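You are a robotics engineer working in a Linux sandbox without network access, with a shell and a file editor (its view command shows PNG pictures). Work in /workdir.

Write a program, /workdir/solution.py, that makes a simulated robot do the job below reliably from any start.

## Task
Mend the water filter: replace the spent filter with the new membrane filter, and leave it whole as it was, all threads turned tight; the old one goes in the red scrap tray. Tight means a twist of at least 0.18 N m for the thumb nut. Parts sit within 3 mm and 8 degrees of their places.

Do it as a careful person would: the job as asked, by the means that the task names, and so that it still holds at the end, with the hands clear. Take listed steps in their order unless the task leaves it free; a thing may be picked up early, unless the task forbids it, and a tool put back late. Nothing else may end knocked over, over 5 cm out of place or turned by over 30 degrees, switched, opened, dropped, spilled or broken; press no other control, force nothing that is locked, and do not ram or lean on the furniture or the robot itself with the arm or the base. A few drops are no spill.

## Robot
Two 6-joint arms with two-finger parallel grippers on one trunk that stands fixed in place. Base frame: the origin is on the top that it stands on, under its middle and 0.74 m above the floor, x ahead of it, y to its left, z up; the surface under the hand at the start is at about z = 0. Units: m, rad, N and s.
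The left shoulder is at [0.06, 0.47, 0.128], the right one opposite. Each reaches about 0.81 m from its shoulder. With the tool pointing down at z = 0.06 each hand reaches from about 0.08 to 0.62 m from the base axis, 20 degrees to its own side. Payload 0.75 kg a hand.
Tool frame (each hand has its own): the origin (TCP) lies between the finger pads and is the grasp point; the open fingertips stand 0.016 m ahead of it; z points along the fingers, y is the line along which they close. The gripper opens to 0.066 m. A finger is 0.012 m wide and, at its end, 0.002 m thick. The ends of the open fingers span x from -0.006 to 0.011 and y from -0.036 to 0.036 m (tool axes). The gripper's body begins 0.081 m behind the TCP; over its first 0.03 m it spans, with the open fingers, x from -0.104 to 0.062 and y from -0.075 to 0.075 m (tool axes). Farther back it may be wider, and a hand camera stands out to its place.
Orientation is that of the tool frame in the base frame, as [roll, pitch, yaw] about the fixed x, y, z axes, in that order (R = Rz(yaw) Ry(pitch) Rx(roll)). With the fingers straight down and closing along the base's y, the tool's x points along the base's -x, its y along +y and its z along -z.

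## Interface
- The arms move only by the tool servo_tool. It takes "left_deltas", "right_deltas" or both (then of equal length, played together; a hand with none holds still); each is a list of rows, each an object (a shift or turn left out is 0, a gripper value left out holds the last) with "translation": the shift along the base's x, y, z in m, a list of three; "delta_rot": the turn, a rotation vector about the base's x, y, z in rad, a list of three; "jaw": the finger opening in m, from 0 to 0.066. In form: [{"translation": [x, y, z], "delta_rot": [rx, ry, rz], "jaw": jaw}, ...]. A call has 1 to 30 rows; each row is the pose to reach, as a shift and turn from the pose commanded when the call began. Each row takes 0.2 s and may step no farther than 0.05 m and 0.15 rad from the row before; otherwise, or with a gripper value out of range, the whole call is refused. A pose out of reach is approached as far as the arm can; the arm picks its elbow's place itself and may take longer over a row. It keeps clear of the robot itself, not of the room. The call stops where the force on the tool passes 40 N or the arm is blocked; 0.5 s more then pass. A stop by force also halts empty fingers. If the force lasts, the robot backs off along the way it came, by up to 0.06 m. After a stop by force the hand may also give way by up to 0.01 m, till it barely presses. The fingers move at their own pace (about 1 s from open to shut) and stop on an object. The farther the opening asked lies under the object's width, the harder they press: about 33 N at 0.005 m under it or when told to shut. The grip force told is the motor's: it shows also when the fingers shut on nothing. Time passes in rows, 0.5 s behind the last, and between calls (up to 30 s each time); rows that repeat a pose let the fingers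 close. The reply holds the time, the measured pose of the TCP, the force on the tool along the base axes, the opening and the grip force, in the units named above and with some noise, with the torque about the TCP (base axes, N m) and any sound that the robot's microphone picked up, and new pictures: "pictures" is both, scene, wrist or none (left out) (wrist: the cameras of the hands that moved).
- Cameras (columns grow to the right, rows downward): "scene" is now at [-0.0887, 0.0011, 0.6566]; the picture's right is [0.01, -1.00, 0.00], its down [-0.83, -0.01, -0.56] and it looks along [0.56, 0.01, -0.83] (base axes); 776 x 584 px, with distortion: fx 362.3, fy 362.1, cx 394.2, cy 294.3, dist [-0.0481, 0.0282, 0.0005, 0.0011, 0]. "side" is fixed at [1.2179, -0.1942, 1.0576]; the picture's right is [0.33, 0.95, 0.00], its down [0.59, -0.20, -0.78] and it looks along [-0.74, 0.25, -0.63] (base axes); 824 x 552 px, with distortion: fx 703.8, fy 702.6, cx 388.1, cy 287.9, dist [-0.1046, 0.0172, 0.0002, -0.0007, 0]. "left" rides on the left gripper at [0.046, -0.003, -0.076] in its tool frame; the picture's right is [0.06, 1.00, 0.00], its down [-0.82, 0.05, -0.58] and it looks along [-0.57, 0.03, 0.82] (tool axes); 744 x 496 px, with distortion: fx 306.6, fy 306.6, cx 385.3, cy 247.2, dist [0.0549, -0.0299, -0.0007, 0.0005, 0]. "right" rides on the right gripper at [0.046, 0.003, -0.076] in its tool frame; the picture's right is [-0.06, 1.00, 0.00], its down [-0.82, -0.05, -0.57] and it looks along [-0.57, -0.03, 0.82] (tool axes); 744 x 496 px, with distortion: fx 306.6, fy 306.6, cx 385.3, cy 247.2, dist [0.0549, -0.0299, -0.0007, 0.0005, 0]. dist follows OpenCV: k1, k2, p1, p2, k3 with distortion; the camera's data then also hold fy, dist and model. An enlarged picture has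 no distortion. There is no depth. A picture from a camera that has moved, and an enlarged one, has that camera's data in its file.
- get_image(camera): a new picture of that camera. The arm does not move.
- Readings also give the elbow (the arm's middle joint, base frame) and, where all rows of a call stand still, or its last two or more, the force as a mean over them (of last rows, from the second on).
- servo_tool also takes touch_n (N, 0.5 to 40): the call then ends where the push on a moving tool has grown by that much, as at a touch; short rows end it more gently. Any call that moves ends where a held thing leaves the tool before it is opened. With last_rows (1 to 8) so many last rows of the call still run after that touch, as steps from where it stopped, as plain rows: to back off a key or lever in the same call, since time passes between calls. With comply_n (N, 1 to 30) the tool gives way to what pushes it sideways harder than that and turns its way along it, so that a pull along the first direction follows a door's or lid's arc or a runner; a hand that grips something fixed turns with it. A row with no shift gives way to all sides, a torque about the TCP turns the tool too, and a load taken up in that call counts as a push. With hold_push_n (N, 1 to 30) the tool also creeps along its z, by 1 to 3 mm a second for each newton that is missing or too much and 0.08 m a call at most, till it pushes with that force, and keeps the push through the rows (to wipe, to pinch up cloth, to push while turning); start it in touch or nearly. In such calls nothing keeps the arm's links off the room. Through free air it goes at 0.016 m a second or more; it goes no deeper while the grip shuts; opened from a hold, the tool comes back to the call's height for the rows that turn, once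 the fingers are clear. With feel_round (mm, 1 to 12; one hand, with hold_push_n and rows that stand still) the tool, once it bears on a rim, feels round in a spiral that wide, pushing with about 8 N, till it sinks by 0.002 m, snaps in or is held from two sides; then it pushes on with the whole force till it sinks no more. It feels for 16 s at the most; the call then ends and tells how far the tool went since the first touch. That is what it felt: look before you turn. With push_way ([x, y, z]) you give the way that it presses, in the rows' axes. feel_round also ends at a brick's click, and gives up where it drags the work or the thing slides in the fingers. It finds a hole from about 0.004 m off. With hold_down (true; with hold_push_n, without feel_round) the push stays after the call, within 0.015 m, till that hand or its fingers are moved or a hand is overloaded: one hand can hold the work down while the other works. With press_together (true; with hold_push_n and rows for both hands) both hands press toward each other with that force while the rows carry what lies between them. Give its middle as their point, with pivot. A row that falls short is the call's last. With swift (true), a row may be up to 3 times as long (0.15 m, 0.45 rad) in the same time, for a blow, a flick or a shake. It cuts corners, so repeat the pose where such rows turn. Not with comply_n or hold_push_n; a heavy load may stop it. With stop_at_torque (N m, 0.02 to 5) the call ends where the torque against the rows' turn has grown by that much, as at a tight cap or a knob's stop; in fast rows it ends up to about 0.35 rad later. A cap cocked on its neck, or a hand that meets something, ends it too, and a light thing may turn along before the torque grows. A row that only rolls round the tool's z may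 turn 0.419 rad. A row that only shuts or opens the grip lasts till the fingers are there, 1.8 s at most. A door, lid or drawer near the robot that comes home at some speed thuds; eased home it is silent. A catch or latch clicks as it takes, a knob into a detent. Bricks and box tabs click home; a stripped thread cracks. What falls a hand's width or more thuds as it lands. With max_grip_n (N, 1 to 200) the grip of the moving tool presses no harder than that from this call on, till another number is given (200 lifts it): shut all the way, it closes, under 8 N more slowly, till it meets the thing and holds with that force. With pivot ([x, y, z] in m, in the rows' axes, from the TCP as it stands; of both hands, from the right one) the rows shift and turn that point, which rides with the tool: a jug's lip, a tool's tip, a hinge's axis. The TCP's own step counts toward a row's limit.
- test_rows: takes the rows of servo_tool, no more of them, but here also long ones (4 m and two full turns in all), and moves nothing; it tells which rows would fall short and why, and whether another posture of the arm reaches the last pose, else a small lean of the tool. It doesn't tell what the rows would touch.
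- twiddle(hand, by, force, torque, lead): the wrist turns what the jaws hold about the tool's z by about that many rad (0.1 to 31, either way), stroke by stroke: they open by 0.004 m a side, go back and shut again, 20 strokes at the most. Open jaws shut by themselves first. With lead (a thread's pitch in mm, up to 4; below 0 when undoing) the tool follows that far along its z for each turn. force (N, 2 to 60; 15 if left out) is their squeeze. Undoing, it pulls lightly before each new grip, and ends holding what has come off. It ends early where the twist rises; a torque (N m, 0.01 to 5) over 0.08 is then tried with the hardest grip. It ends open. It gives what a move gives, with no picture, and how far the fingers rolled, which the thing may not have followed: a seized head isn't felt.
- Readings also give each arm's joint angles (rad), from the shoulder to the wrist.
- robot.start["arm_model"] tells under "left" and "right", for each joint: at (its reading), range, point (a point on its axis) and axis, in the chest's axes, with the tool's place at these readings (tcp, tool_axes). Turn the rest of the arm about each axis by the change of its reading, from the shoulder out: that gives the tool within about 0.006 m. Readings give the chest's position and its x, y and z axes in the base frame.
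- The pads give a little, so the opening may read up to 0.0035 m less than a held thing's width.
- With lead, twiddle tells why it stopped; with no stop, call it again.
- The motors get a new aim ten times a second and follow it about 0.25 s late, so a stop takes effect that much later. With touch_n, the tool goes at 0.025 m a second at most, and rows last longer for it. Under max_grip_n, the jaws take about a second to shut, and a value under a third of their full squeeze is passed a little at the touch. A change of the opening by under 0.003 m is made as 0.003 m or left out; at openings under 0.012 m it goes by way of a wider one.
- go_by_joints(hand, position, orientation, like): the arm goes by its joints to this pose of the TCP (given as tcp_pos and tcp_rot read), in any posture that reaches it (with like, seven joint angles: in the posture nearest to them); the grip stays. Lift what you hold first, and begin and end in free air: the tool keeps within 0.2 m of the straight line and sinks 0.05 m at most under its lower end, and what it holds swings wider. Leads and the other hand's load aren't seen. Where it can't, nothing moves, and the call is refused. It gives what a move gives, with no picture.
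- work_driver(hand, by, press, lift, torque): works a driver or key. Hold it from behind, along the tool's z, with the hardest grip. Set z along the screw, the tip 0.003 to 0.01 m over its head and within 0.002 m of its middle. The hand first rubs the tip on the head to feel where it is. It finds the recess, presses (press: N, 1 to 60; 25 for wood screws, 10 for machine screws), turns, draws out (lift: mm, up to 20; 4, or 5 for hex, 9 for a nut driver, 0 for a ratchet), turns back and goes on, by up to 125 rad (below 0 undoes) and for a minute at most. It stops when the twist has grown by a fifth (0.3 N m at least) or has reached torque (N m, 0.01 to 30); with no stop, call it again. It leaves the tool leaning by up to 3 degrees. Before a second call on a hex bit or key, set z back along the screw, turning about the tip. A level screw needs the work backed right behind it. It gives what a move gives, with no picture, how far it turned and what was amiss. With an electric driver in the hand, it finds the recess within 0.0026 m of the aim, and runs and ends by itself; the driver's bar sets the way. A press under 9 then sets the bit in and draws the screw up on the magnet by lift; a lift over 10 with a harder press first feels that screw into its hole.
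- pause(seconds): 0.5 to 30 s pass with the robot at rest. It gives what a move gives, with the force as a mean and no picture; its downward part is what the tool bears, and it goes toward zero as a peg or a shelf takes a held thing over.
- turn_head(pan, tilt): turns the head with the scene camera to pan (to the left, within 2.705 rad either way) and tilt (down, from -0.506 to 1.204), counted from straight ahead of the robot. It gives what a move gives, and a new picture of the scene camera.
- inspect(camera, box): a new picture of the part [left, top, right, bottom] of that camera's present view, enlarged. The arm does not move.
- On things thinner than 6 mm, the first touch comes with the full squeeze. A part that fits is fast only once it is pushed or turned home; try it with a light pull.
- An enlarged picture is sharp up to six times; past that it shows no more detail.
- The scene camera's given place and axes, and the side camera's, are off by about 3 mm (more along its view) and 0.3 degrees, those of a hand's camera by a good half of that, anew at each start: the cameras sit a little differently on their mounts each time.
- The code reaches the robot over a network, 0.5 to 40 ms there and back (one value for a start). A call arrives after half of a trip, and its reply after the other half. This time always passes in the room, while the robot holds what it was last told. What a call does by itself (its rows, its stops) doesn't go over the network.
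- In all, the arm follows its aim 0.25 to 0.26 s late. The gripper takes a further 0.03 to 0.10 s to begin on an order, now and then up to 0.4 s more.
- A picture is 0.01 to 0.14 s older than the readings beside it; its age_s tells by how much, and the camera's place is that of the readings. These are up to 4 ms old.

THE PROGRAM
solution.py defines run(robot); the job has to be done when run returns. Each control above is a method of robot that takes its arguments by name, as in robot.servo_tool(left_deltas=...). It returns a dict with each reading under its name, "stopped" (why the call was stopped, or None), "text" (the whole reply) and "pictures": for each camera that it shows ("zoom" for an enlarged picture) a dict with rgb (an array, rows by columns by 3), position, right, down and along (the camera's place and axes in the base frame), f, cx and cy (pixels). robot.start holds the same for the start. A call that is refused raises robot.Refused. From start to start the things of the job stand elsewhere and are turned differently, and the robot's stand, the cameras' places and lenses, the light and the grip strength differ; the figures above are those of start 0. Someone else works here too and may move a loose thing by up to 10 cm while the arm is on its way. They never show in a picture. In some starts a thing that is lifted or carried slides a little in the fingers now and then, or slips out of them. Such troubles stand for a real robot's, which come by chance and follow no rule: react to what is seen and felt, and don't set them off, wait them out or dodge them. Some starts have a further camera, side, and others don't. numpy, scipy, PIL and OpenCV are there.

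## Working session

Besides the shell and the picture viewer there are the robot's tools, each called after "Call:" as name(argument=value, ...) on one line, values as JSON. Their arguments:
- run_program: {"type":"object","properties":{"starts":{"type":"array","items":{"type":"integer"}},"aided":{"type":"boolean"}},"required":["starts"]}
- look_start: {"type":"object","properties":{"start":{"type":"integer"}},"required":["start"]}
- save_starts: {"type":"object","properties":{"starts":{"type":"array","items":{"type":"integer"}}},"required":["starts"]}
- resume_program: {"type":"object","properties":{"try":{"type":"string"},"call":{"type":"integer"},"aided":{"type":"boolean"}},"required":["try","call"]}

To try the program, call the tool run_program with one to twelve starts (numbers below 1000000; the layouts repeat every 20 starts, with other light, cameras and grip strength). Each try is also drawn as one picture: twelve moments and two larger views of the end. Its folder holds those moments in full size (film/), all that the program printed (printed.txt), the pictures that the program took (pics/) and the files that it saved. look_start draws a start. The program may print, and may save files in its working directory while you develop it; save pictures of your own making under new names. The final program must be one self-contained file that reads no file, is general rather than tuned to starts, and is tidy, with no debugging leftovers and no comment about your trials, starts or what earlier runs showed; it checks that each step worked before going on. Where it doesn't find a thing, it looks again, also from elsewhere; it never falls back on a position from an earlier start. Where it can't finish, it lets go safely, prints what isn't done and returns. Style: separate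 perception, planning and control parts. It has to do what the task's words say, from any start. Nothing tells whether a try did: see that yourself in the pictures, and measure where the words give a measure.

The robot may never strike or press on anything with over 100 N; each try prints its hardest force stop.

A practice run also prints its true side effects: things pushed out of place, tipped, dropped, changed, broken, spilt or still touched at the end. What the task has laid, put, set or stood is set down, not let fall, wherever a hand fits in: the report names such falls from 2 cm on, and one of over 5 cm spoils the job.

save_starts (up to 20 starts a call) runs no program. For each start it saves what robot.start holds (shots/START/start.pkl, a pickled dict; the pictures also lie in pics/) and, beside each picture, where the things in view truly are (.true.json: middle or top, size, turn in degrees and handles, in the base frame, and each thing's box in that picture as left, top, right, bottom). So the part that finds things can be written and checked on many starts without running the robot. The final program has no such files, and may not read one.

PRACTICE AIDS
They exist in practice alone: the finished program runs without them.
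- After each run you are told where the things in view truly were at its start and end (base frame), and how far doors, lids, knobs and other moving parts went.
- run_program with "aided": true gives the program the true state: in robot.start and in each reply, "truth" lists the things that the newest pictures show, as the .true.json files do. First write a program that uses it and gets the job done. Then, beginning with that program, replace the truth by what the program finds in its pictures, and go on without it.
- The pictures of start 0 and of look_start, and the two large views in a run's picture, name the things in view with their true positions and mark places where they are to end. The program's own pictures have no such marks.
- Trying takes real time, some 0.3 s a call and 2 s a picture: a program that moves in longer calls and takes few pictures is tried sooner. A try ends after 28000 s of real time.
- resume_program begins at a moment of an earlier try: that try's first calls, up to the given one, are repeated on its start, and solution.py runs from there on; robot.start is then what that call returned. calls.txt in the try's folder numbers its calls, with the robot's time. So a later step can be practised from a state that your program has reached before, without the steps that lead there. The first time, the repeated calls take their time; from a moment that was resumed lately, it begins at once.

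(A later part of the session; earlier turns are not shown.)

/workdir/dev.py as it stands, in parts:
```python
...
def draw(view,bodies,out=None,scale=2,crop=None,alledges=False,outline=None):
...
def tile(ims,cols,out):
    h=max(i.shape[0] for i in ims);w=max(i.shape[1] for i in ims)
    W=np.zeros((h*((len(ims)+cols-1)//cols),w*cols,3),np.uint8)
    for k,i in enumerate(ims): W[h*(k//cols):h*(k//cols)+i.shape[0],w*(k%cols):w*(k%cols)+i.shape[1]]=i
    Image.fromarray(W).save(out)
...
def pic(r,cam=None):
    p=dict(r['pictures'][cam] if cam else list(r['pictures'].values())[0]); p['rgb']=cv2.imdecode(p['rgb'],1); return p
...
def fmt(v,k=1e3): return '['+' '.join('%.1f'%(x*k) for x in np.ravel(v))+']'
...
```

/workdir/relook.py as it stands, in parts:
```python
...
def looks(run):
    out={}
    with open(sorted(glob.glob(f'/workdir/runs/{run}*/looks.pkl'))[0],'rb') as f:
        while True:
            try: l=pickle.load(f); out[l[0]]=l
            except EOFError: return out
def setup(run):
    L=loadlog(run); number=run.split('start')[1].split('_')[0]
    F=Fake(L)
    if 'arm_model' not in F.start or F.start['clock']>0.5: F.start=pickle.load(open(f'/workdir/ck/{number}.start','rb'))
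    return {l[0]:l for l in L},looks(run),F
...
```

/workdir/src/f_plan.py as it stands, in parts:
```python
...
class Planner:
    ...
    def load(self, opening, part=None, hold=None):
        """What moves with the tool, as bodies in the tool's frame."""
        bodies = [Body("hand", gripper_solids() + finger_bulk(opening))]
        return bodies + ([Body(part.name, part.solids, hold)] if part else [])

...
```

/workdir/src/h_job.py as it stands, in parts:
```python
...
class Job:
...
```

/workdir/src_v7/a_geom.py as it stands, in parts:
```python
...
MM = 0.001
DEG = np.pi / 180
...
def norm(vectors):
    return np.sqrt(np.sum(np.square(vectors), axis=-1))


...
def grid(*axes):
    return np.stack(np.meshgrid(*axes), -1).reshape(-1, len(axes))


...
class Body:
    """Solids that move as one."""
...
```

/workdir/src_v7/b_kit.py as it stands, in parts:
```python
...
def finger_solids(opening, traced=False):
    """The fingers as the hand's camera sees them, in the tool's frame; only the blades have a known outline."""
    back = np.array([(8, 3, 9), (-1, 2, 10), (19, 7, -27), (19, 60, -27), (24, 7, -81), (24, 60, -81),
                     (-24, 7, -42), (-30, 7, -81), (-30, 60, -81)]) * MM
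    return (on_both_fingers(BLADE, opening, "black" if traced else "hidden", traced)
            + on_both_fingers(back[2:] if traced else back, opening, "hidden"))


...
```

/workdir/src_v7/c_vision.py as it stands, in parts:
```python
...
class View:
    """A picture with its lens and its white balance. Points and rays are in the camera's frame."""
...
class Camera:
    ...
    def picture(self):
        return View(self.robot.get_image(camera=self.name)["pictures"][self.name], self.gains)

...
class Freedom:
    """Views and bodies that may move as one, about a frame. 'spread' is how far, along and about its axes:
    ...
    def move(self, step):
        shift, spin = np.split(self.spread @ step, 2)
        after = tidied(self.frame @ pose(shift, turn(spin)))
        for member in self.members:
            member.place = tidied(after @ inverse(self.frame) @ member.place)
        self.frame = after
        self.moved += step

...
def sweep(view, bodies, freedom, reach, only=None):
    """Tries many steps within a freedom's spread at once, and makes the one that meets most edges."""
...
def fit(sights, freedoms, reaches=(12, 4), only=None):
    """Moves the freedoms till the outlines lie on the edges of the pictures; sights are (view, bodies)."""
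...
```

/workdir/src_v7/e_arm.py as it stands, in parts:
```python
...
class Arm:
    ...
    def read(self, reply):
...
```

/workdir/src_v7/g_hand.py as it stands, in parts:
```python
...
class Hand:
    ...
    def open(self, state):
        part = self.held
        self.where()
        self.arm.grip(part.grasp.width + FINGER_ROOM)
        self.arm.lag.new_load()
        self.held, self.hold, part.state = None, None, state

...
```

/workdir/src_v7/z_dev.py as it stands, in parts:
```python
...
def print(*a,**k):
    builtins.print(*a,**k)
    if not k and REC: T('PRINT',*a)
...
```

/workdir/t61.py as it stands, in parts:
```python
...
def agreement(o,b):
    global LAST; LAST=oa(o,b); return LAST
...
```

```bash
cd /workdir; cat src/c_vision.py
```

```text
# ======================================================================================
# Perception: pictures, and fitting the solids' outlines to them
# ======================================================================================

class View:
    """A picture with its lens and its white balance. Points and rays are in the camera's frame."""

    def __init__(self, picture, gains):
        self.rgb = np.ascontiguousarray(picture["rgb"]).astype(np.float32)
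        self.gains = gains
        self.size = np.array(self.rgb.shape[1::-1])
        self.focal = np.array([picture["f"], picture.get("fy") or picture["f"]], float)
        self.centre = np.array([picture["cx"], picture["cy"]], float) - 0.5
        self.bend = np.array(picture["dist"], float) if picture.get("dist") is not None else np.zeros(5)
        axes = np.array([picture["right"], picture["down"], picture["along"]], float).T
        self.told = pose(picture["position"], Rotation.from_matrix(axes).as_matrix())
        self.place = self.told.copy()

    def distorted(self, flat):
        k1, k2, p1, p2, k3 = self.bend
        x, y = flat[..., 0], flat[..., 1]
        r2 = np.minimum(x * x + y * y, 2.6)
        radial = 1 + r2 * (k1 + r2 * (k2 + r2 * k3))
        return np.stack([x * radial + 2 * p1 * x * y + p2 * (r2 + 2 * x * x),
                         y * radial + p1 * (r2 + 2 * y * y) + 2 * p2 * x * y], axis=-1)

    def project(self, points):
        flat = points[..., :2] / np.maximum(points[..., 2:], 1e-4)
        return self.distorted(flat) * self.focal + self.centre

    def rays(self, pixels):
        bent = (np.asarray(pixels, float) - self.centre) / self.focal
        flat = bent
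        for _ in range(6 if self.bend.any() else 0):
            flat = flat + bent - self.distorted(flat)
        return unit(np.concatenate([flat, np.ones_like(flat[..., :1])], axis=-1))

    def pixels_of(self, world_points):
        return self.project(apply(inverse(self.place), world_points))

    def contains(self, pixels, margin=3):
        return np.all((pixels > margin) & (pixels < self.size - 1 - margin), axis=-1)

    def colours(self, pixels):
        count = pixels.size // 2
        sheet = np.resize(np.asarray(pixels, np.float32), (count // 512 + 1, 512, 2))
        found = cv2.remap(self.rgb, sheet, None, cv2.INTER_LINEAR, borderMode=cv2.BORDER_REPLICATE)
        return found.reshape(-1, 3)[:count].reshape(pixels.shape[:-1] + (3,))

    def features(self, colours):
        """The features of some of the picture's colours, without its cast; what is overexposed stays white."""
        return colour_features(np.minimum(colours * self.gains, 255 * self.gains.min()))


class Camera:
    def __init__(self, robot, name):
        self.robot, self.name = robot, name
        first = robot.start["pictures"][name]
        self.gains = white_balance(first["rgb"])
        self.first_place = View(first, self.gains).told

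    def picture(self):
        return View(self.robot.get_image(camera=self.name)["pictures"][self.name], self.gains)

    def enlarged(self, box):
        return View(self.robot.inspect(camera=self.name, box=box)["pictures"]["zoom"], self.gains)


def colour_features(rgb):
    """Redness, blueness and brightness, all on a log scale."""
    logs = np.log(np.asarray(rgb, np.float32) + 12)
    return np.stack([logs[..., 0] - logs[..., 1], logs[..., 2] - logs[..., 1], logs.max(-1)], axis=-1)


def white_balance(rgb):
    """The gains that take a camera's colour cast out, by a picture that shows the table and the mat."""
    colours = cv2.resize(np.asarray(rgb), None, fx=0.25, fy=0.25, interpolation=cv2.INTER_AREA).reshape(-1, 3)
    features = colour_features(colours[colours.max(axis=1) < 250])
    tints = [features[features[:, 2] > darkest, :2] - usual for usual, darkest in PLAIN_COLOURS]
    tint = np.zeros(2)
    for spread in np.geomspace(0.1, 0.03, 8):
        weights = [np.exp(-0.5 * (norm(each - tint) / spread) ** 2) for each in tints]
        tint = np.mean([(weight @ each + tint) / (weight.sum() + 1) for weight, each in zip(weights, tints)], axis=0)
    return np.exp(-1.07 * np.array([tint[0], 0, tint[1]], np.float32))


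def likeness(features, material):
    """From 0 to 1: how well colours suit a material (an index, or one index for each colour)."""
    red, blue, red_spread, blue_spread, darkest, brightest = np.moveaxis(MATERIAL_TABLE[material], -1, 0)
    outside = np.maximum(np.maximum(darkest - features[..., 2], features[..., 2] - brightest), 0)
    return np.exp(-0.5 * (((features[..., 0] - red) / red_spread) ** 2
                          + ((features[..., 1] - blue) / blue_spread) ** 2 + (outside / 0.18) ** 2))


def cast(view, bodies, rays):
    """For each ray: the distance to the first solid, its material and the number of its body."""
    depth = np.full(len(rays), np.inf)
    material = np.full(len(rays), MATERIAL["unknown"])
    owner = np.full(len(rays), -1)
    for number, body in enumerate(bodies):
        camera = inverse(body.place) @ view.place
        eye, local = camera[:3, 3], rays @ camera[:3, :3].T
        for solid in body.solids:
            offset = solid.middle - eye
            near = np.flatnonzero(offset @ offset - np.maximum(local @ offset, 0) ** 2 <= solid.radius ** 2)
            if len(near):
                reach = solid.hit(eye, local[near])
                closer = reach < depth[near]
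                near = near[closer]
                depth[near], material[near], owner[near] = reach[closer], MATERIAL[solid.material], number
                if solid.label:
                    height = eye[2] + depth[near] * local[near, 2]
                    material[near[(height > solid.label[0]) & (height < solid.label[1])]] = MATERIAL["unknown"]
    return depth, material, owner


class Outline:
    """The points of the bodies' edges (or of 'only' some) that a view shows between two materials."""

    def __init__(self, view, bodies, spacing=4.0, only=None):
        points, steps, owners, solids = [], [], [], []
        for number, body in enumerate(bodies):
            eye = apply(inverse(body.place), view.place[:3, 3])
            for index, solid in enumerate(body.solids if only is None or body in only else []):
                local, step = solid.edges(eye)
                points.append(local)
                steps.append(step)
                owners.append(np.full(len(local), number))
                solids.append(np.full(len(local), index))
        self.view, self.bodies = view, bodies
        self.points, self.owner, self.solid = np.vstack(points), np.concatenate(owners), np.concatenate(solids)
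        seen = self.in_camera()
        pixels = view.project(seen)
        along = view.project(self.in_camera(self.points + np.vstack(steps))) - pixels
        length = norm(along) * (view.contains(pixels) & (seen[:, 2] > 0.4 * norm(seen)))
        keep = np.flatnonzero(np.diff(np.floor(np.cumsum(length) / spacing), prepend=0) > 0)
        normal = unit(along[keep]) @ np.array([[0, 1], [-1, 0]])
        probes = pixels[keep, None] + normal[:, None] * np.array([-2.4, -0.6, 0, 0.6, 2.4])[:, None]
        depth, material, _ = (a.reshape(-1, 5) for a in cast(view, bodies, view.rays(probes.reshape(-1, 2))))
        clear = ((depth[:, 2] > norm(seen[keep]) - 0.6 * MM) & (material[:, 1] != material[:, 3])
                 & (material[:, 0] == material[:, 1]) & (material[:, 3] == material[:, 4])
                 & np.all(material != MATERIAL["hidden"], axis=1))
        self.index = keep = keep[clear]
        self.points, self.owner, self.solid = self.points[keep], self.owner[keep], self.solid[keep]
        self.pixels, self.normal, self.sides = pixels[keep], normal[clear], material[clear][:, [0, 4]]

    def in_camera(self, points=None):
        points = self.points if points is None else points
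        frames = np.array([inverse(self.view.place) @ body.place for body in self.bodies])[self.owner]
        return np.einsum("nij,nj->ni", frames[:, :3, :3], points) + frames[:, :3, 3]

    def offsets(self):
        """How far each point has moved along its normal since the outline was made, in pixels."""
        return np.sum((self.view.project(self.in_camera()) - self.pixels) * self.normal, axis=1)

    def search(self, reach, keep=3):
        """Finds the likeliest steps of colour across each edge, within so many pixels."""
        pad = 5
        half = int(2 * reach) + pad
        across = np.arange(-half, half + 1) * 0.5
        line = self.pixels[:, None] + self.normal[:, None] * across[:, None]
        aside = self.normal[:, None, ::-1] * (1, -1)
        profile = sum(self.view.colours(line + k * aside) for k in (-1, 0, 1)) / 3
        slope = norm(profile[:, pad + 1:-pad + 3] + profile[:, pad:-pad + 2]
                     - profile[:, pad - 2:-pad] - profile[:, pad - 3:-pad - 1]) / 2
        before, middle, after = slope[:, :-2], slope[:, 1:-1], slope[:, 2:]
        features = self.view.features(profile)
        suits = (np.sqrt(likeness(features[:, 1:-2 * pad + 1], self.sides[:, :1]) + 0.002)
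                 * np.sqrt(likeness(features[:, 2 * pad - 1:-1], self.sides[:, 1:]) + 0.002))
        score = suits * middle ** 2 / (middle ** 2 + 18 ** 2)
        score *= (middle >= before) & (middle > after) & self.view.contains(line[:, pad:-pad], 1)
        where = across[pad:-pad] + 0.25 * (before - after) / np.minimum(before - 2 * middle + after, -1e-6)
        best = np.argsort(-score, axis=1)[:, :keep]
        self.found, self.score = np.take_along_axis(where, best, 1), np.take_along_axis(score, best, 1)

    def match(self, blur):
        """For each point the miss to its likeliest step, in pixels, and how sure that is (0 to 1)."""
        miss = self.found - self.offsets()[:, None]
        weight = self.score / (1 + (miss / (2 * blur)) ** 2) ** 2
        best = np.argmax(weight, axis=1)[:, None]
        return np.take_along_axis(miss, best, 1)[:, 0], np.take_along_axis(weight, best, 1)[:, 0]

    def gradients(self):
        """The points in the world, and the change of their offsets with a shift of them."""
        seen = self.in_camera()
        base = self.view.project(seen)
        slopes = [np.sum((self.view.project(seen + 1e-5 * axis) - base) * self.normal, axis=1) / 1e-5
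                  for axis in np.eye(3)]
        return apply(self.view.place, seen), np.array(slopes).T @ self.view.place[:3, :3].T


class Freedom:
    """Views and bodies that may move as one, about a frame. 'spread' is how far, along and about its axes:
    six deviations, or the root of their covariance. Steps are counted in spreads."""

    def __init__(self, members, frame, spread):
        self.members = members
        self.frame = frame.copy()
        self.spread = np.diag(spread) if np.ndim(spread) == 1 else spread
        self.moved = np.zeros(6)
        self.cover = self.spread @ self.spread.T

    def move(self, step):
        shift, spin = np.split(self.spread @ step, 2)
        after = tidied(self.frame @ pose(shift, turn(spin)))
        for member in self.members:
            member.place = tidied(after @ inverse(self.frame) @ member.place)
        self.frame = after
        self.moved += step

    def columns(self, outline, points, slopes):
        sign = np.array([body in self.members for body in outline.bodies], float)[outline.owner]
        sign -= outline.view in self.members
        axes = self.frame[:3, :3]
        return sign[:, None] * np.c_[slopes @ axes, np.cross(points - self.frame[:3, 3], slopes) @ axes] @ self.spread


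class Layout:
    """Where some views and bodies are, so that they can be put back there."""

    def __init__(self, things):
        self.places = [(thing, thing.place) for thing in things]

    def restore(self):
        for thing, place in self.places:
            thing.place = place


def sweep(view, bodies, freedom, reach, only=None):
    """Tries many steps within a freedom's spread at once, and makes the one that meets most edges."""
    outline = Outline(view, bodies, 4.0, only)
    if len(outline.points):
        outline.search(reach, keep=4)
        steps = np.random.default_rng(0).normal(size=(1500, 6)) * np.linspace(0, 1.3, 1500)[:, None]
        offsets = steps @ freedom.columns(outline, *outline.gradients()).T
        met = outline.score / (1 + ((outline.found - offsets[..., None]) / (1 + reach / 12)) ** 2)
        freedom.move(steps[np.argmax(met.max(axis=2).sum(axis=1))])


def fit(sights, freedoms, reaches=(12, 4), only=None):
    """Moves the freedoms till the outlines lie on the edges of the pictures; sights are (view, bodies)."""
    outlines = []
    for reach in reaches:
        outlines = [Outline(view, bodies, 4.0 if reach < 6 else 6.0, only) for view, bodies in sights]
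        outlines = [outline for outline in outlines if len(outline.points)]
        for outline in outlines:
            outline.search(reach)
        for blur in np.geomspace(reach / 2, max(reach / 10, 0.4), 6):
            matrix, pull = np.eye(6 * len(freedoms)), -np.concatenate([freedom.moved for freedom in freedoms])
            for outline in outlines:
                miss, weight = outline.match(blur)
                points, slopes = outline.gradients()
                rows = np.hstack([freedom.columns(outline, points, slopes) for freedom in freedoms])
                weighted = rows.T * weight / (3 * blur) ** 2
                matrix += weighted @ rows
                pull += weighted @ miss
            cover = np.linalg.inv(matrix)
            for number, freedom in enumerate(freedoms):
                own = slice(6 * number, 6 * number + 6)
                freedom.move(cover[own] @ pull)
                freedom.cover = freedom.spread @ cover[own, own] @ freedom.spread.T
    return outlines


def on_edges(outlines, bodies):
    """For each point of the bodies' outlines, whether it lies on a fitting edge."""
    hits = [np.zeros(0, bool)]
    for outline in outlines:
        miss, weight = outline.match(0.8)
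        mine = np.array([body in bodies for body in outline.bodies])[outline.owner]
        hits.append(((np.abs(miss) < 1.2) & (weight > 0.1))[mine])
    return np.concatenate(hits)


def agreement(outlines, bodies):
    """The share of the bodies' outline that lies on fitting edges, and the number of such points."""
    hits = on_edges(outlines, bodies)
    return (float(hits.mean()) if len(hits) else 0.0), int(hits.sum())


def coarse_turn(view, bodies, reach):
    """The view's place, turned by up to so many radians till the colours lie where the bodies put them."""
    rays = view.rays(grid(np.arange(6, view.size[0], 12.0), np.arange(6, view.size[1], 12.0)))
    _, material, _ = cast(view, bodies, rays)
    known = material > MATERIAL["hidden"]
    rays, material = rays[known], material[known]
    small = cv2.resize(view.rgb, None, fx=0.25, fy=0.25, interpolation=cv2.INTER_AREA)
    features = view.features(small)
    maps = np.array([likeness(features, m) for m in range(len(MATERIALS))])
    maps = (maps + 0.03) / (maps.mean(axis=(1, 2), keepdims=True) + 0.03)
    maps = np.log(maps) * (likeness(features, MATERIAL["black"]) < 0.5)
    maps = np.pad(maps, ((0, 0), (1, 1), (1, 1)))
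    best, span = np.zeros(3), reach
    while span > 0.25 * DEG:
        steps = np.linspace(-span, span, 7)
        trials = best + grid(steps, steps, steps)
        cells = view.project(rays @ Rotation.from_rotvec(trials).as_matrix()) / 4 + 1.125
        columns = np.clip(cells[..., 0].astype(int), 0, maps.shape[2] - 1)
        rows = np.clip(cells[..., 1].astype(int), 0, maps.shape[1] - 1)
        best, span = trials[np.argmax(maps[material, rows, columns].sum(axis=1))], span * 0.4
    return view.place @ pose(rotation=turn(best))


def unlike_table(features, material):
    """From 0 to 1: how well colours stand out as a material's from the pale table, as this picture shows that."""
    told = MATERIAL_TABLE[MATERIAL["table"], :2]
    pale = np.minimum(3 * likeness(features, MATERIAL["table"]), 1)
    table = np.median(features[pale > 0.9, :2], axis=0) if np.mean(pale > 0.9) > 0.15 else told
    way = MATERIAL_TABLE[material, :2] - told
    return 1 - pale * np.clip(1.3 - 2 * (features[..., :2] - table) @ way / (way @ way), 0, 1)


class Evidence:
    """Where a picture shows a material that the known bodies do not account for."""

    CELL = 3

    def __init__(self, view, bodies, material):
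        small = cv2.resize(view.rgb, tuple(view.size // self.CELL), interpolation=cv2.INTER_AREA)
        self.view, self.scale = view, view.size / small.shape[1::-1]
        cells = grid(np.arange(small.shape[1]), np.arange(small.shape[0]))
        depth, known, _ = cast(view, bodies, view.rays((cells + 0.5) * self.scale - 0.5))
        self.depth, known = depth.reshape(small.shape[:2]), known.reshape(small.shape[:2])
        features, sought = view.features(small), MATERIAL[material]
        self.wanted = np.minimum(3 * likeness(features, sought), 1) * unlike_table(features, sought)
        self.odds = self.wanted - likeness(features, known) * (known > MATERIAL["table"]) * self.wanted

    def score(self, points, normals, size):
        """How well sets of surface points (the last two axes) lie in a patch of that material, about so large."""
        facing = np.sum((self.view.place[:3, 3] - points) * normals, axis=-1) > 0
        seen = apply(inverse(self.view.place), points)
        pixels = self.view.project(seen)
        window = int(3 * size / np.median(norm(seen)) * self.view.focal[0] / self.CELL) + 3
        odds = self.odds - 0.7 * cv2.blur(self.wanted, (window, window))
        column, row = np.moveaxis(np.clip(pixels / self.scale, 0, np.array(odds.shape[::-1]) - 1).astype(int), -1, 0)
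        shown = self.view.contains(pixels) & (seen[..., 2] > 0) & (self.depth[row, column] > norm(seen) - 8 * MM)
        return np.sum(odds[row, column] * shown * facing, axis=-1) / (1 + np.sum(facing, axis=-1))


def shown_colours(view, bodies, points):
    """The colour features at points of the bodies' surfaces, and which of them the view shows."""
    seen = apply(inverse(view.place), points)
    pixels = view.project(seen)
    shown = view.contains(pixels) & (seen[:, 2] > 0) & (cast(view, bodies, unit(seen))[0] > norm(seen) - 2 * MM)
    return view.features(view.colours(pixels)), shown
```

```bash
cd /workdir; export OMP_NUM_THREADS=1; cat dev.py | head -60; cat > t64.py <<'E'
import sys; A=sys.argv[1:]; sys.argv=sys.argv[:1]
exec(open('relook.py').read().split("if __name__")[0])
ims=[]
for run,side in [a.split(':') for a in A]:
    L,K,F=setup(run)
    job=Job(F); h=job.hands[side]
    n=[k for k in sorted(K) if K[k][1]==side][0]
    view=View(pic(L[n][4]),h.camera.gains)
    for which in (0,1):
        view.place=h.told_mount.copy()
        fingers=Body('fingers',finger_solids(h.arm.width,traced=True))
        if which:
            fr=Freedom([view], view.place, [2 * MM, 2 * MM, 3 * MM] + [0.2 * DEG] * 3)
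            o=fit([(view,[fingers])],[fr],(16,8,4,2))
            builtins.print(run,side,h.arm.width,agreement(o,[fingers]),fmt((view.place-h.told_mount)[:3,3]),fmt(np.sqrt(np.diag(fr.cover))[:3]))
        ims.append(draw(view,[fingers],scale=1))
tile(ims,2,'/workdir/v/a.png')
E
python3 t64.py 019_start2113:left 019_start2115:left
```

```text
import pickle, json, glob, time, sys
import numpy as np, cv2
from PIL import Image
np.set_printoptions(precision=2,suppress=True,linewidth=200)
for f in ('a_geom','b_kit','c_vision','d_scene'): exec(open(f'/workdir/src/{f}.py').read())
def loadpic(base):
    base=base.replace('.png','')
    p=json.load(open(base+'.json')); p['rgb']=np.array(Image.open(base+'.png').convert('RGB')); return p
def assembled_old(rack=(0.32,-0.005,0)):
    K=pose(rack)
    B=[Body('kit',kit_solids(),K.copy()),Body('ring',ring_solids(),K.copy())]
    for i,m in enumerate(['white','blue','brown','green']):
        B.append(Body('f%d'%i,filter_solids(m),K@pose((0,(1.5-i)*d('pitch'),d('fil_z')))))
    B.append(Body('new',filter_solids('yellow'),K@pose((d('board_at'),d('ring_y'),d('board_z')))))
    B.append(Body('bar',bar_solids(),K@pose((0,0,d('bar_z')))))
    for s in(-1,1):
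        B.append(Body('nut%d'%s,nut_solids(),K@pose((0,s*d('stud_y'),d('nut_z')))))
        B.append(Body('link%d'%s,link_solids(),K@pose((0,s*d('pitch'),d('link_z')))))
    B.append(Body('tray',tray_solids(),K@pose((d('board_at'),d('tray_at'),d('board_z')))))
    return B
def draw(view,bodies,out=None,scale=2,crop=None,alledges=False,outline=None):
    im=view.rgb.astype(np.uint8)
    x0,y0,x1,y1=crop or (0,0,*view.size)
    im=cv2.resize(im[y0:y1,x0:x1],None,fx=scale,fy=scale,interpolation=cv2.INTER_CUBIC)
    def dot(p,c,r=1):
        q=((np.array(p)-(x0,y0)+0.5)*scale-0.5)
        if np.all(np.abs(q)<1e4): cv2.circle(im,tuple(int(round(v*16)) for v in q),int(r*16),c,-1,cv2.LINE_AA,4)
    if alledges:
        for b in bodies:
            eye=apply(inverse(b.place),view.place[:3,3])
            for s in b.solids:
                P=apply(inverse(view.place)@b.place,s.edges(eye)[0][::alledges])
                P=P[P[:,2]>0.4*norm(P)]
                if not len(P): continue
                dep,_,_=cast(view,bodies,unit(P))
                for p in view.project(P[dep>norm(P)-0.0006]): dot(p,(255,0,255),0.6)
    else:
        o=outline
        if o is None: o=Outline(view,bodies); o.search(4)
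        miss,w=o.match(0.8); off=o.offsets()
        for p,n,m,ww,f in zip(o.pixels,o.normal,miss,w,off):
            dot(p+n*f,(0,255,0) if abs(m)<0.5 and ww>0.1 else (255,255,0) if abs(m)<1.2 and ww>0.1 else (255,0,255),0.9)
    if out: Image.fromarray(im).save(out)
    return im
def tile(ims,cols,out):
    h=max(i.shape[0] for i in ims);w=max(i.shape[1] for i in ims)
    W=np.zeros((h*((len(ims)+cols-1)//cols),w*cols,3),np.uint8)
    for k,i in enumerate(ims): W[h*(k//cols):h*(k//cols)+i.shape[0],w*(k%cols):w*(k%cols)+i.shape[1]]=i
    Image.fromarray(W).save(out)
exec(open('/workdir/src/e_arm.py').read())
def loadlog(run):
    out=[]
    with open(sorted(glob.glob(f'/workdir/runs/{run}*/log.pkl'))[0],'rb') as f:
        while True:
            try: out.append(pickle.load(f))
            except EOFError: return out
def pic(r,cam=None):
    p=dict(r['pictures'][cam] if cam else list(r['pictures'].values())[0]); p['rgb']=cv2.imdecode(p['rgb'],1); return p
def tool(r,h): return pose(r[h+'_tcp_pos'],Rotation.from_euler('xyz',r[h+'_tcp_rot']).as_matrix())
def fmt(v,k=1e3): return '['+' '.join('%.1f'%(x*k) for x in np.ravel(v))+']'
019_start2113 left 0.0661 (0.6956521739130435, 144) [0.8 -0.6 6.3] [0.3 0.3 0.2]
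019_start2115 left 0.066 (0.9593908629441624, 189) [1.2 0.9 0.3] [0.2 0.2 0.1]
```

View /workdir/v/a.png

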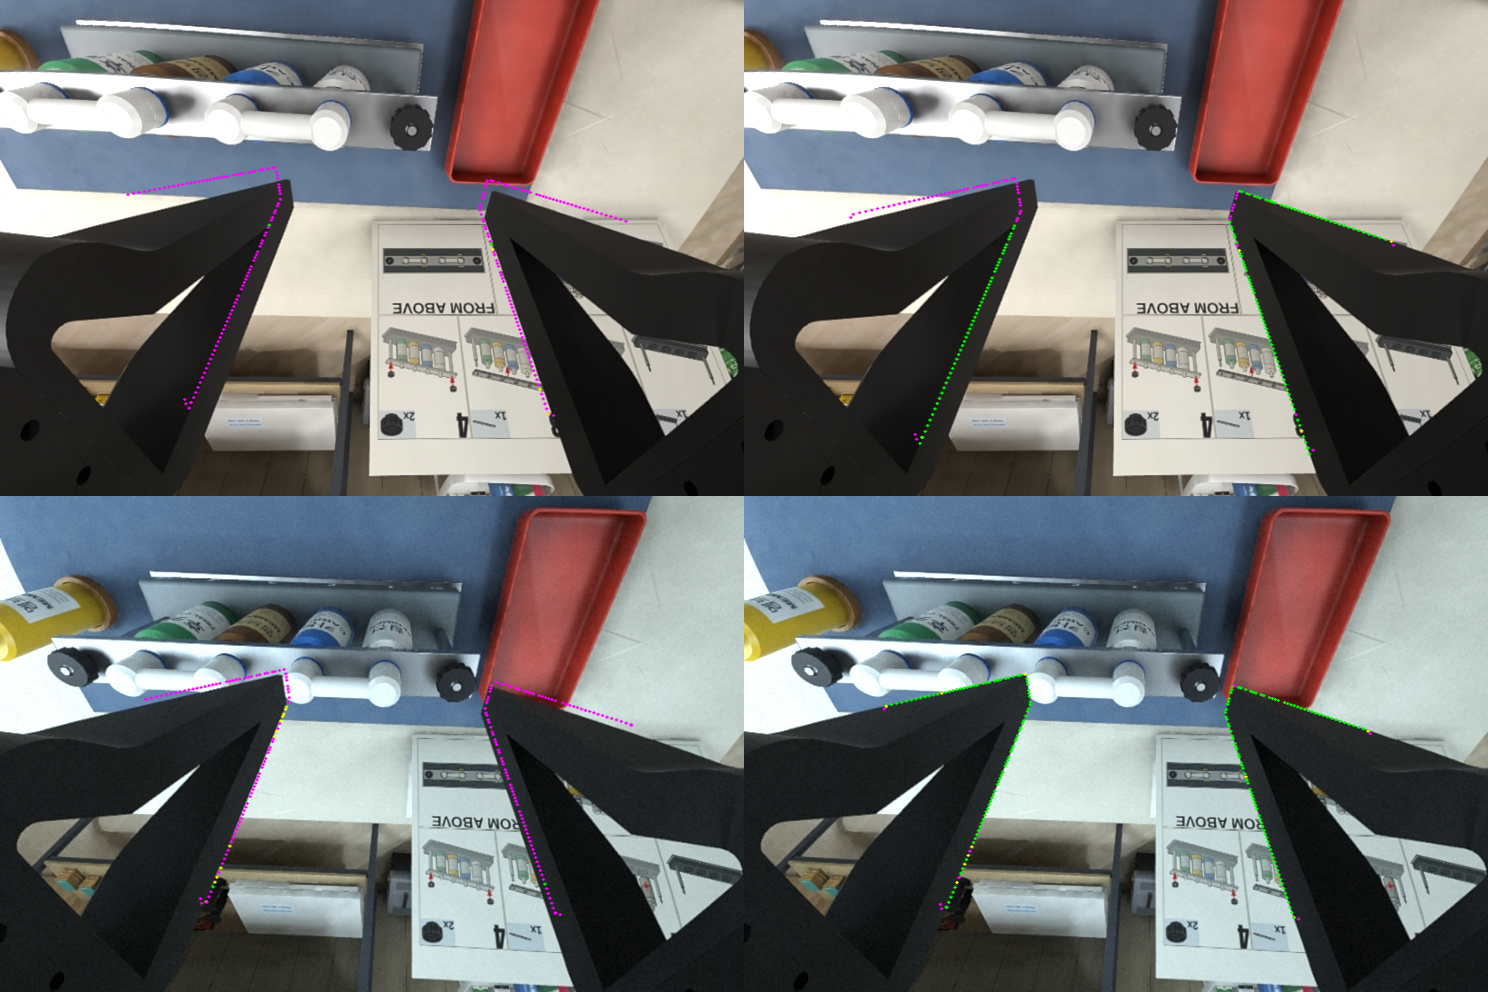

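```bash
cd /workdir; export OMP_NUM_THREADS=1; cat fl2.py; ls shots | wc -l; ls ck/*.start | wc -l
```

```text
"""first looks on all saved starts"""
exec(open('/workdir/relook.py').read().split("if __name__")[0])
class F0:
    Refused=Exception
    def __init__(s,start): s.start=start
    def get_image(s,camera): return s.start
files=sorted(glob.glob('shots/*/start.pkl'))+sorted(glob.glob('ck/*.start'))
for f in files[int(sys.argv[1])::2]:
    job=Job(F0(pickle.load(open(f,'rb')))); S=job.scene; out=[]
    try: view=job.survey()
    except Trouble: print(f,'SURVEY FAILED',flush=True); continue
    S.tray.place=S.board.place@pose((0,-RING_Y,MAT_TOP)); ok=S.find(view,S.tray); out.append('tray %s %s'%(ok,fmt((S.tray.centre-S.board.place[:3,3])[:2])))
    for h in job.hands.values():
        pre=h.arm.pose; h.calibrate(); out.append('%s %s %.2f/%d rack %.2f %s'%(h.side[0],'cal' if not np.allclose(h.mount,h.told_mount) else 'NOCAL',*agreement(h.outlines,S.bodies()),agreement(h.outlines,S.assembly())[0],fmt(difference(h.arm.pose,pre)[3:],1/DEG)))
    print(f,*out,flush=True)
80
80
```

```bash
cd /workdir; export OMP_NUM_THREADS=1; cat > cal1.py <<'E'
exec(open('/workdir/relook.py').read().split("if __name__")[0])
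class F0:
    Refused=Exception
    def __init__(s,start): s.start=start
    def get_image(s,camera): return s.start
files=sorted(glob.glob('shots/*/start.pkl'))+sorted(glob.glob('ck/*.start'))
res=[]
for f in files[int(sys.argv[1])::2]:
    job=Job(F0(pickle.load(open(f,'rb'))))
    for h in job.hands.values():
        view=h.camera.picture(); fingers=Body('fingers',finger_solids(h.arm.width,traced=True)); tr=[]
        t0=time.process_time()
        for st in [None,'sweep']+list(grid(*[[-1,1]]*3)):
            view.place=h.told_mount.copy()
            fr=Freedom([view], view.place, [2 * MM, 2 * MM, 3 * MM] + [0.2 * DEG] * 3)
            if isinstance(st,str): sweep(view,[fingers],fr,40); reaches=(8,4,2)
            elif st is not None: fr.move(np.r_[st,0,0,0]); reaches=(16,8,4,2)
            else: reaches=(16,8,4,2)
            o=fit([(view,[fingers])],[fr],reaches)
            tr.append((agreement(o,[fingers])[0],(view.place-h.told_mount)[:3,3]))
        res.append((f,h.side,tr))
pickle.dump(res,open(f'v/cal{sys.argv[1]}.pkl','wb'))
E
time (python3 cal1.py 0 & python3 cal1.py 1; wait); python3 - <<'E'
import pickle,numpy as np
np.set_printoptions(precision=1,suppress=True)
R=pickle.load(open('/workdir/v/cal0.pkl','rb'))+pickle.load(open('/workdir/v/cal1.pkl','rb'))
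B=[]
for f,s,tr in R:
    b=max(tr,key=lambda t:t[0]); B.append((b[0],*b[1]))
    if np.linalg.norm(b[1]-tr[0][1])>0.7e-3 or np.linalg.norm(b[1]-tr[1][1])>0.7e-3 or b[0]<0.8: print(f,s,'best %.2f'%b[0],b[1]*1e3,'plain %.2f'%tr[0][0],tr[0][1]*1e3,'sweep %.2f'%tr[1][0],tr[1][1]*1e3)
B=np.array(B); print(len(B),np.percentile(B[:,0],[0,1,5,25,50])*100,B[:,1:].mean(0)*1e3,B[:,1:].std(0)*1e3,np.abs(B[:,1:]).max(0)*1e3)
E
```

```text
ck/2113.start left best 0.95 [ 4.3 -3.3 -1.9] plain 0.70 [ 0.8 -0.6  6.3] sweep 0.95 [ 4.3 -3.3 -1.9]
320 [90.8 93.6 94.9 95.9 96.4] [ 0.1 -0.   0.3] [1.7 1.2 1.8] [5.5 3.7 4.6]
real	0m50.225s
user	1m35.529s
sys	0m1.143s
```

```bash
cd /workdir; export OMP_NUM_THREADS=1; cat > t65.py <<'E'
import sys; A=sys.argv[1:]; sys.argv=sys.argv[:1]
exec(open('relook.py').read().split("if __name__")[0])
K=looks(A[0])
for n in sorted(K):
    if K[n][1]==A[1] and int(A[2])<=n<=int(A[3]):
        l=K[n][3][A[1]]['lag']; builtins.print(n,fmt(l['bias']),fmt(l['friction']))
E
python3 t65.py 019_start2113 left 0 260; cat > t66.py <<'E'
import sys; sys.argv=sys.argv[:1]
exec(open('relook.py').read().split("if __name__")[0])
B=[];F=[]
for d in sorted(glob.glob('runs/018_start*')):
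    K=looks(os.path.basename(d))
    for n in K:
        l=K[n][3][K[n][1]]['lag']; B.append(l['bias']); F.append(l['friction'])
for X in (B,F): builtins.print(np.percentile(np.array(X)*1e3,[0,1,50,99,100],axis=0))
E
python3 t66.py
```

```text
2 [0.0 0.0 0.0 0.0 0.0 0.0] [2.5 18.5 5.5 1.5 3.3 3.0]
7 [0.1 -0.4 0.5 0.0 -0.3 0.0] [2.2 18.9 5.7 1.5 3.3 3.0]
9 [-0.0 0.8 0.1 0.0 -0.1 -0.4] [2.5 19.0 5.6 1.5 3.4 2.6]
46 [-0.1 -0.9 0.5 0.9 -1.4 -0.7] [2.4 16.6 5.3 1.5 3.0 2.8]
48 [-0.1 -1.7 1.4 -0.4 -2.3 -0.7] [2.3 17.4 5.8 1.4 3.4 2.9]
55 [-0.1 -1.9 1.9 -0.3 -2.8 -0.7] [2.3 17.5 6.0 1.4 3.5 2.9]
57 [0.1 -2.6 1.3 0.6 -1.1 -0.5] [2.4 17.5 6.0 1.4 3.4 2.9]
59 [0.1 -2.8 1.4 0.6 -0.1 -0.5] [2.4 17.5 6.0 1.4 3.4 2.9]
69 [0.1 2.3 -3.5 0.6 0.2 -0.5] [2.4 17.2 6.9 1.4 3.4 2.9]
72 [-0.1 0.6 -1.6 2.2 -1.8 0.3] [2.5 16.3 6.5 1.3 3.2 3.0]
74 [-0.1 0.6 -2.1 2.5 -1.4 -0.7] [2.5 16.3 6.4 1.4 3.1 3.3]
93 [-0.1 14.5 2.7 0.7 -0.3 -0.7] [2.5 21.1 7.8 1.5 5.1 3.3]
102 [4.9 14.5 6.5 9.0 0.7 -1.9] [4.9 21.1 8.6 2.3 5.9 3.3]
120 [6.8 -0.3 8.2 11.0 -0.7 -1.8] [5.9 24.0 8.9 2.5 6.1 3.4]
140 [3.5 2.3 -3.1 3.2 1.2 1.3] [5.3 23.6 9.2 2.5 6.4 3.7]
142 [3.5 4.1 -3.0 2.2 0.8 2.0] [5.3 22.5 9.2 2.5 6.4 3.8]
161 [1.5 11.7 -0.9 -2.0 -2.8 3.1] [6.1 25.6 9.8 2.5 6.3 3.9]
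170 [1.6 17.1 0.4 0.5 -1.5 2.1] [6.1 22.6 10.0 2.9 5.6 3.8]
187 [2.2 21.4 1.9 1.0 -1.3 2.1] [6.3 22.7 10.3 3.1 5.6 3.8]
196 [5.5 37.8 14.3 2.1 14.7 -2.2] [7.0 27.4 10.6 3.1 5.9 4.6]
211 [6.4 47.5 10.7 4.2 10.5 -5.0] [7.8 30.4 12.1 3.4 6.3 4.2]
213 [6.1 35.5 8.8 2.9 9.8 -5.0] [8.0 38.9 11.7 3.5 6.4 4.2]
218 [6.3 26.4 7.5 1.9 8.1 -4.2] [7.9 43.4 12.3 3.4 6.7 4.3]
226 [5.6 22.7 5.3 1.8 5.0 -1.9] [7.2 43.4 11.1 3.4 6.6 3.6]
228 [5.3 21.4 4.6 2.1 3.9 -1.9] [7.4 44.0 10.9 3.4 6.7 3.6]
240 [5.3 21.6 5.7 -0.5 -0.4 -0.6] [7.5 41.8 11.2 3.3 7.2 3.9]
242 [5.8 21.6 6.5 2.0 -0.4 -1.6] [7.8 41.8 11.4 3.6 7.2 3.7]
251 [8.4 37.7 9.3 9.4 9.2 -2.3] [9.6 48.2 12.0 4.4 8.0 3.5]
[[ -3.85 -12.97 -19.76  -4.95 -10.24 -10.82]
 [ -2.53  -8.08  -9.61  -3.03  -5.62  -4.49]
 [ -0.06  -0.06  -1.14   0.61  -0.08  -0.06]
 [  2.28   5.82   5.15   3.98   6.8    3.52]
 [  3.53  12.59   8.58   5.49  13.43   6.95]]
[[ 0.62 13.41  4.66  0.83  2.01  0.27]
 [ 0.87 14.48  5.18  0.88  2.35  0.84]
 [ 2.13 17.7   7.41  1.36  3.62  2.87]
 [ 3.33 21.46 10.18  1.93  5.43  4.39]
 [ 3.61 24.07 11.48  2.12  5.65  4.63]]
```

```bash
cd /workdir; cat src/f_plan.py; grep -n "PRINT\|!!" runs/019_start2104/trace.txt | cut -c1-200
```

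```text
# ======================================================================================
# Planning: grips, free ways, and places to put parts down
# ======================================================================================

PAD, FINGERTIPS = np.array([0.0025, 0.0, 0.009]), np.array([0.0037, 0.0, 0.0163])
FINGER_ROOM = 0.016
HOVER = 0.045
TRAVEL_SPEED, TRAVEL_ROOM = 0.13, 0.015


def keep_outs(scene):
    """The robot's own mast and shoulders, and the leaflet that leans back beyond the board."""
    robot = mast_foot_solids() + [Round([(0.04, 0), (0.04, 0.8)], "hidden", pose((0.015, 0, 0)), False)]
    robot += [Round([(0.10, 0), (0.10, 0.2)], "hidden", pose((0.06, 0.47 * sign, 0)), False) for sign in (-1, 1)]
    beyond = Hull([(MAT_SIZE[0] / 2 + x, y, z) for x, z in ((0.005, 0), (0.165, 0.28), (0.6, 0.28), (0.6, 0))
                   for y in (-0.8, 0.8)], "hidden", False)
    return [Body("robot", robot), Body("beyond the board", [beyond], scene.board.place)]


def ground_of(scene):
    """The table, with the board on it."""
    return Body("ground", [block(3, 3, -0.1, 0, "hidden", traced=False), *scene.board.solids], scene.board.place)


def across(first, second, height):
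    """The upright frame midway between two points, with its y along the line to the first."""
    middle, line = (first + second) / 2, first - second
    return upright((*middle[:2], height), np.arctan2(-line[0], line[1]))


def lift_of(part):
    """How far a part is lifted to be clear of its seat."""
    return max(HOVER, part.entry.height - part.seat[2, 3] + 0.025)


def drawn_back(tool, distance):
    """The tool, shifted upwards in the plane of its fingers."""
    closing = tool[:3, 1]
    return shifted(tool, distance * unit(EZ - closing * closing[2]))


class Groping:
    """Where to feel next for a seat that is not quite where it is seen; each miss rules some places out.
    A place is a shift along x and y, and the shift that a turn gives to the part's openings."""

    def __init__(self, entry):
        self.entry = entry
        spread = np.outer(np.linspace(0.3, 1.5, 400), [1, 1, 0.6 * (entry.span > 0)]) * MM
        self.places = np.random.default_rng(0).normal(size=spread.shape) * spread
        self.odds = np.ones(len(spread))
        self.scale = np.array([1, 1, entry.span])

    def enters(self, tried):
        x, y, spin = np.moveaxis(np.abs(tried[..., None, :] - self.places), -1, 0)
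        return 1 / (1 + (np.hypot(x + spin, y) / self.entry.play) ** 4)

    def next_step(self):
        x, y, spin = self.places[np.argmax(self.enters(self.places) @ self.odds)]
        return np.array([x, y, 0, 0, 0, spin / (self.entry.span or 1)])

    def missed(self, step):
        self.odds *= 1 - 0.8 * self.enters(step[[0, 1, 5]] * self.scale)


class Planner:
    def __init__(self, scene, arm):
        self.scene, self.arm = scene, arm
        self.rack_points = scene.rack.skin()
        self.gripper = Body("gripper", gripper_solids())
        self.gripper_points = self.gripper.skin(0.02)

    def load(self, opening, part=None, hold=None):
        """What moves with the tool, as bodies in the tool's frame."""
        bodies = [Body("hand", gripper_solids() + finger_bulk(opening))]
        return bodies + ([Body(part.name, part.solids, hold)] if part else [])

    def clearance(self, tools, load, without=(), ground=True, also=()):
        """The least distance from the load to anything else, for each pose of the tool."""
        things = [part for part in self.scene.parts if part.state in (FITTED, LOOSE) and part not in without]
        things += also
        points = np.vstack([apply(self.scene.rack.place, self.rack_points)]
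                           + [apply(part.place, part.points) for part in things]
                           + [apply(arm.pose, self.gripper_points) for arm in self.scene.arms if arm is not self.arm])
        corners = np.vstack([apply(body.place, body.skin(0.04)) for body in load])
        walls = keep_outs(self.scene) + [ground_of(self.scene)] * ground
        least = []
        for tool in tools:
            near = apply(inverse(tool), points[norm(points - tool[:3, 3]) < 0.25])
            least.append(min([body.distance(near).min(initial=1.0) for body in load]
                             + [wall.distance(apply(tool, corners)).min() for wall in walls]))
        return np.array(least)

    def reaches(self, tool, lift=0.0, bend=FAIR_BEND):
        return all(self.arm.chain.posture(raised(tool, height), bend=bend) is not None for height in {lift, 0.0})

    def inwards(self, tool):
        return unit((self.arm.chain.points[BASE] - tool[:3, 3]) * (1, 1, 0))

    def outward_heading(self, point):
        """The heading at which the wrist need not roll."""
        return float(np.arctan2(*(point - self.arm.chain.points[BASE])[1::-1]))

    def within_reach(self, tool):
        """The pose, drawn towards the shoulder as far as is needed to reach it."""
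        nearer = (shifted(tool, self.inwards(tool) * distance) for distance in np.arange(0, 0.12, 0.015))
        return next(filter(self.reaches, nearer), tool)

    def way_out(self, loaded):
        """A pose above the present one, or None. Where the reach ends the hand leans; a loaded one only a little."""
        tool = self.arm.pose
        axis = np.cross(EZ, self.inwards(tool))
        if loaded:
            options = [(raised(tool, HOVER * share), lean)
                       for share, lean in ((1, 0), (1, 4), (0.6, 0), (1, 8), (0.3, 0))]
        else:
            options = [(drawn_back(tool, HOVER), lean) for lean in range(0, 30, 4)]
        goals = (nudged(goal, np.r_[0, 0, 0, axis * lean * DEG]) for goal, lean in options)
        return next(filter(self.reaches, goals), None)

    def grip(self, part, places, heading, awkward=False):
        """The tool's pose in the part's frame that serves at all these places, or None. It leans as little
        as it can, and at the last place its camera looks as nearly along the heading as it can."""
        ways = np.arange(0, 360, 15) if part.round else (90, 270)
        leans = np.arange(-60, 65, 5) if awkward else np.arange(-35, 40, 5)
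        sways = np.arange(-60, 70, 10) if awkward and part.grasp.pipe else [0]
        options = []
        for way, lean, sway in grid(ways, leans, sways) * DEG:
            rotation = turn(EY * sway) @ pointing_down(way) @ turn(-EY * lean)
            grip = pose(EZ * part.grasp.height, rotation) @ pose(EZ * (-2 * MM if sway else part.grasp.depth) - PAD)
            askew = abs(np.arcsin((places[0] @ grip)[2, 1]))
            astray = abs(wrapped(heading_of(places[-1] @ grip) - heading))
            cost = abs(lean) + 0.05 * (lean < 0) + 2 * askew + 0.2 * astray
            options += [(cost, EASY_BEND, grip), (cost + 0.2, FAIR_BEND, grip)]
        load = self.load(part.grasp.width + FINGER_ROOM)
        for _, bend, grip in sorted(options, key=lambda option: option[0]):
            tools = [place @ grip for place in places]
            if all(self.reaches(tool, lift_of(part), bend) for tool in tools) and self.roomy(tools, load, part):
                return grip
        return None

    def roomy(self, tools, load, part):
        """Whether the gripper's body has room at these poses and above them, and the fingers just above them."""
        corners = np.vstack([apply(tool, solid.corners) for solid in load[0].solids for tool in tools])
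        return (ground_of(self.scene).distance(corners).min() > -3 * MM
                and self.scene.ring().distance(corners).min() > 2 * MM
                and self.clearance(tools + [drawn_back(tool, HOVER) for tool in tools], [self.gripper]).min() > 0.008
                and self.clearance([drawn_back(tool, 0.008) for tool in tools], load, [part], False).min() > 0.002)

    def slides(self, bar):
        """The shifts, shortest first, that take the bar over the top it lies on to where it can be gripped."""
        scene = self.scene
        things = scene.bodies([bar]) + keep_outs(scene)
        outline = apply(raised(bar.place, MM), bar.points[::8])
        gaps = lambda shift: np.array([thing.distance(outline + shift).min() for thing in things])
        least = np.minimum(gaps(0) - 0.5 * MM, 8 * MM)
        tool = bar.place @ pose(EZ * bar.grasp.height, pointing_down(np.pi / 2)) @ pose(-PAD)
        shifts = grid(np.arange(-14, 15) * 0.005, np.arange(-6, 7) * 0.03, [0])
        for shift in sorted(shifts, key=lambda shift: norm(shift * (1, 0.5, 0))):
            if ((scene.mat_margin(bar.centre + shift) > 0.015) == (bar.place[2, 3] > MAT_TOP / 2)
                    and self.clearance([shifted(tool, shift)], [self.gripper], [bar])[0] > 0.016
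                    and all(np.all(gaps(shift * share) > least) for share in (0.25, 0.5, 0.75, 1))):
                yield shift

    def hook(self, bar, shift):
        """The tool's pose in the bar's frame, with the shut fingertips at a hole, that serves for this shift."""
        around = np.arange(0, 360, 45) * DEG
        options = grid(SLOT_YS, around, around, np.arange(0, 40, 5) * DEG)
        for y, heading, way, lean in sorted(options, key=lambda option: option[3] + 3 * abs(option[0])):
            rotation = turn(lean * turn(EZ * way)[:, 0]) @ pointing_down(heading)
            hook = pose((0, y, BAR_SIZE[2]), rotation) @ pose(-FINGERTIPS)
            tools = [bar.place @ hook, shifted(bar.place @ hook, shift)]
            if all(self.reaches(tool, HOVER) for tool in tools) and self.roomy(tools, self.load(0), bar):
                return hook
        return None

    def route(self, goal, load):
        """Joint angles that take the load to the goal: straight, over the top, or in front of the rack."""
        start = self.arm.pose
        room = min(TRAVEL_ROOM, 0.75 * self.clearance([start, goal], load).min())
        if room < -1 * MM:
            raise Trouble(f"the {self.arm.side} hand is not free to travel")
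        options = [[goal]]
        for rise in (-1.0, 0.0, 0.03, 0.06, 0.10, 0.15, 0.20):
            height = max(start[2, 3], goal[2, 3]) + rise
            high = [self.within_reach(raised(tool, max(height - tool[2, 3], 0))) for tool in (start, goal)]
            options += [[high[0], goal], [high[1], goal], high + [goal]]
            for lane in self.scene.rack.place[0, 3] - np.array([0.072, 0.10, 0.13]):
                ahead = [shifted(tool, EX * min(lane - tool[0, 3], 0)) for tool in high]
                options += [[high[0], *ahead, high[1], goal], [high[0], ahead[0], high[1], goal],
                            [high[0], ahead[1], high[1], goal]]
        known = {}
        length = lambda stops: sum(0.03 * (step > MM) + step for step in
                                   norm(np.diff([tool[:3, 3] for tool in [start] + stops], axis=0)))
        for stops in sorted(options, key=length):
            path = [(start, self.arm.joints)]
            for stop in stops:
                if stop is not goal and norm(difference(stop, path[-1][0])) < MM:
                    continue
                key = (path[-1][0].round(5).tobytes(), stop.round(5).tobytes())
                if key not in known:
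                    line = self.arm.path_to(stop, TRAVEL_SPEED, path[-1])
                    clear = line and self.clearance([tool for tool, _ in line], load).min() >= room
                    known[key] = line if clear else None
                if known[key] is None:
                    break
                path += known[key] + known[key][-1:] * (stop is not goal)
            else:
                return [joints for _, joints in path[1:]]
        raise Trouble(f"the {self.arm.side} hand has no free way to {goal[:3, 3].round(3)}")

    def viewpoint(self, point, headings, load):
        """A free pose of the tool from which its camera looks down at a point, along one of these headings."""
        for height, back in ((0.06, 0.04), (0.06, 0.01), (0.12, 0.04), (0.20, 0.06)):
            for heading in headings:
                tool = pose(point + EZ * height, pointing_down(heading)) @ pose(EX * back)
                if self.reaches(tool) and self.clearance([tool], load)[0] > TRAVEL_ROOM:
                    return tool
        raise Trouble(f"the {self.arm.side} hand has no view of {point.round(3)}")

    def parking(self, part, grip, taken=()):
        """A free place for a part where this grip can set it down; 'taken' are things yet to be put down."""
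        scene = self.scene
        liked = apply(scene.rack.place, part.lay_by)
        others = [scene.rack, scene.ring(), *taken, *scene.loose(), *keep_outs(scene)]
        outline = part.points[::max(len(part.points) // 60, 1)]
        options = []
        for x, y, spin in grid(np.arange(-0.24, 0.06, 0.01), np.arange(-0.45, 0.46, 0.01),
                               [0] if part is scene.bar else [0, -np.pi / 2, np.pi / 2, np.pi]):
            place = scene.board.place @ upright((x, y, 0), spin - heading_of(grip) * part.round)
            margins = scene.mat_margin(apply(place, outline))
            if margins.min() > 0.006 or margins.max() < -0.025:
                place[2, 3] = MAT_TOP * (margins.min() > 0)
                hard_to_see = margins.min() < 0 and part.material != "black"
                options.append((norm(place[:2, 3] - liked[:2]) + 0.01 * abs(spin) + 0.12 * hard_to_see, place))
        load = self.load(part.grasp.width + FINGER_ROOM)
        for _, place in sorted(options, key=lambda option: option[0]):
            points, tool = apply(place, outline), place @ grip
            if (all(thing.distance(points).min() > 0.018 for thing in others)
                    and self.reaches(tool, 2 * HOVER, EASY_BEND)
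                    and self.clearance([tool, drawn_back(tool, HOVER)], load, ground=False, also=taken).min() > 0.014):
                return place
        raise Trouble(f"there is no room to put the {part.name} down")

25:#27 t48      !! servo_tool None pop
54:#59 t94      !! servo_tool None pop
297:#316 t487    !! TEST DROP
298:#316 t487 PRINT While trying to put the new filter in: the right arm was stopped (test drop in row 7 of 20).
316:#339 t521 PRINT While trying to put the new filter in: the right hand has no free way to [ 0.253 -0.351  0.199].
319:#342 t526 PRINT While trying to put the new filter in: the right hand has no free way to [ 0.24 -0.37  0.3 ].
322:#345 t529 PRINT While trying to put the new filter in: the right hand has no free way to [ 0.24 -0.37  0.3 ].
325:#348 t533 PRINT While trying to put the new filter in: the right hand has no free way to [ 0.24 -0.37  0.3 ].
426:#458 t687      !! servo_tool stopped in row 3 (left hand): the force on the tool passed its limit at 40 N (the readings are from after the stop); the commanded pose is now the measured one None
427:#458 t687 PRINT While trying to push the left pipe link on: the left arm was stopped in row 3 (left hand): the force on the tool passed its limit at 40 N (the readings are from after the stop); th
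445:#481 t717      !! servo_tool None snap
456:#492 t735 PRINT While trying to push the right pipe link on: the right pipe link is not seen in its place.
471:#509 t768    !! TEST DROP
472:#509 t768 PRINT While trying to push the right pipe link on: the right arm was stopped (test drop in row 5 of 8).
544:#601 t898      !! servo_tool None snap
552:#609 t909 PRINT calls 609 clock 908.7 real 3834
```

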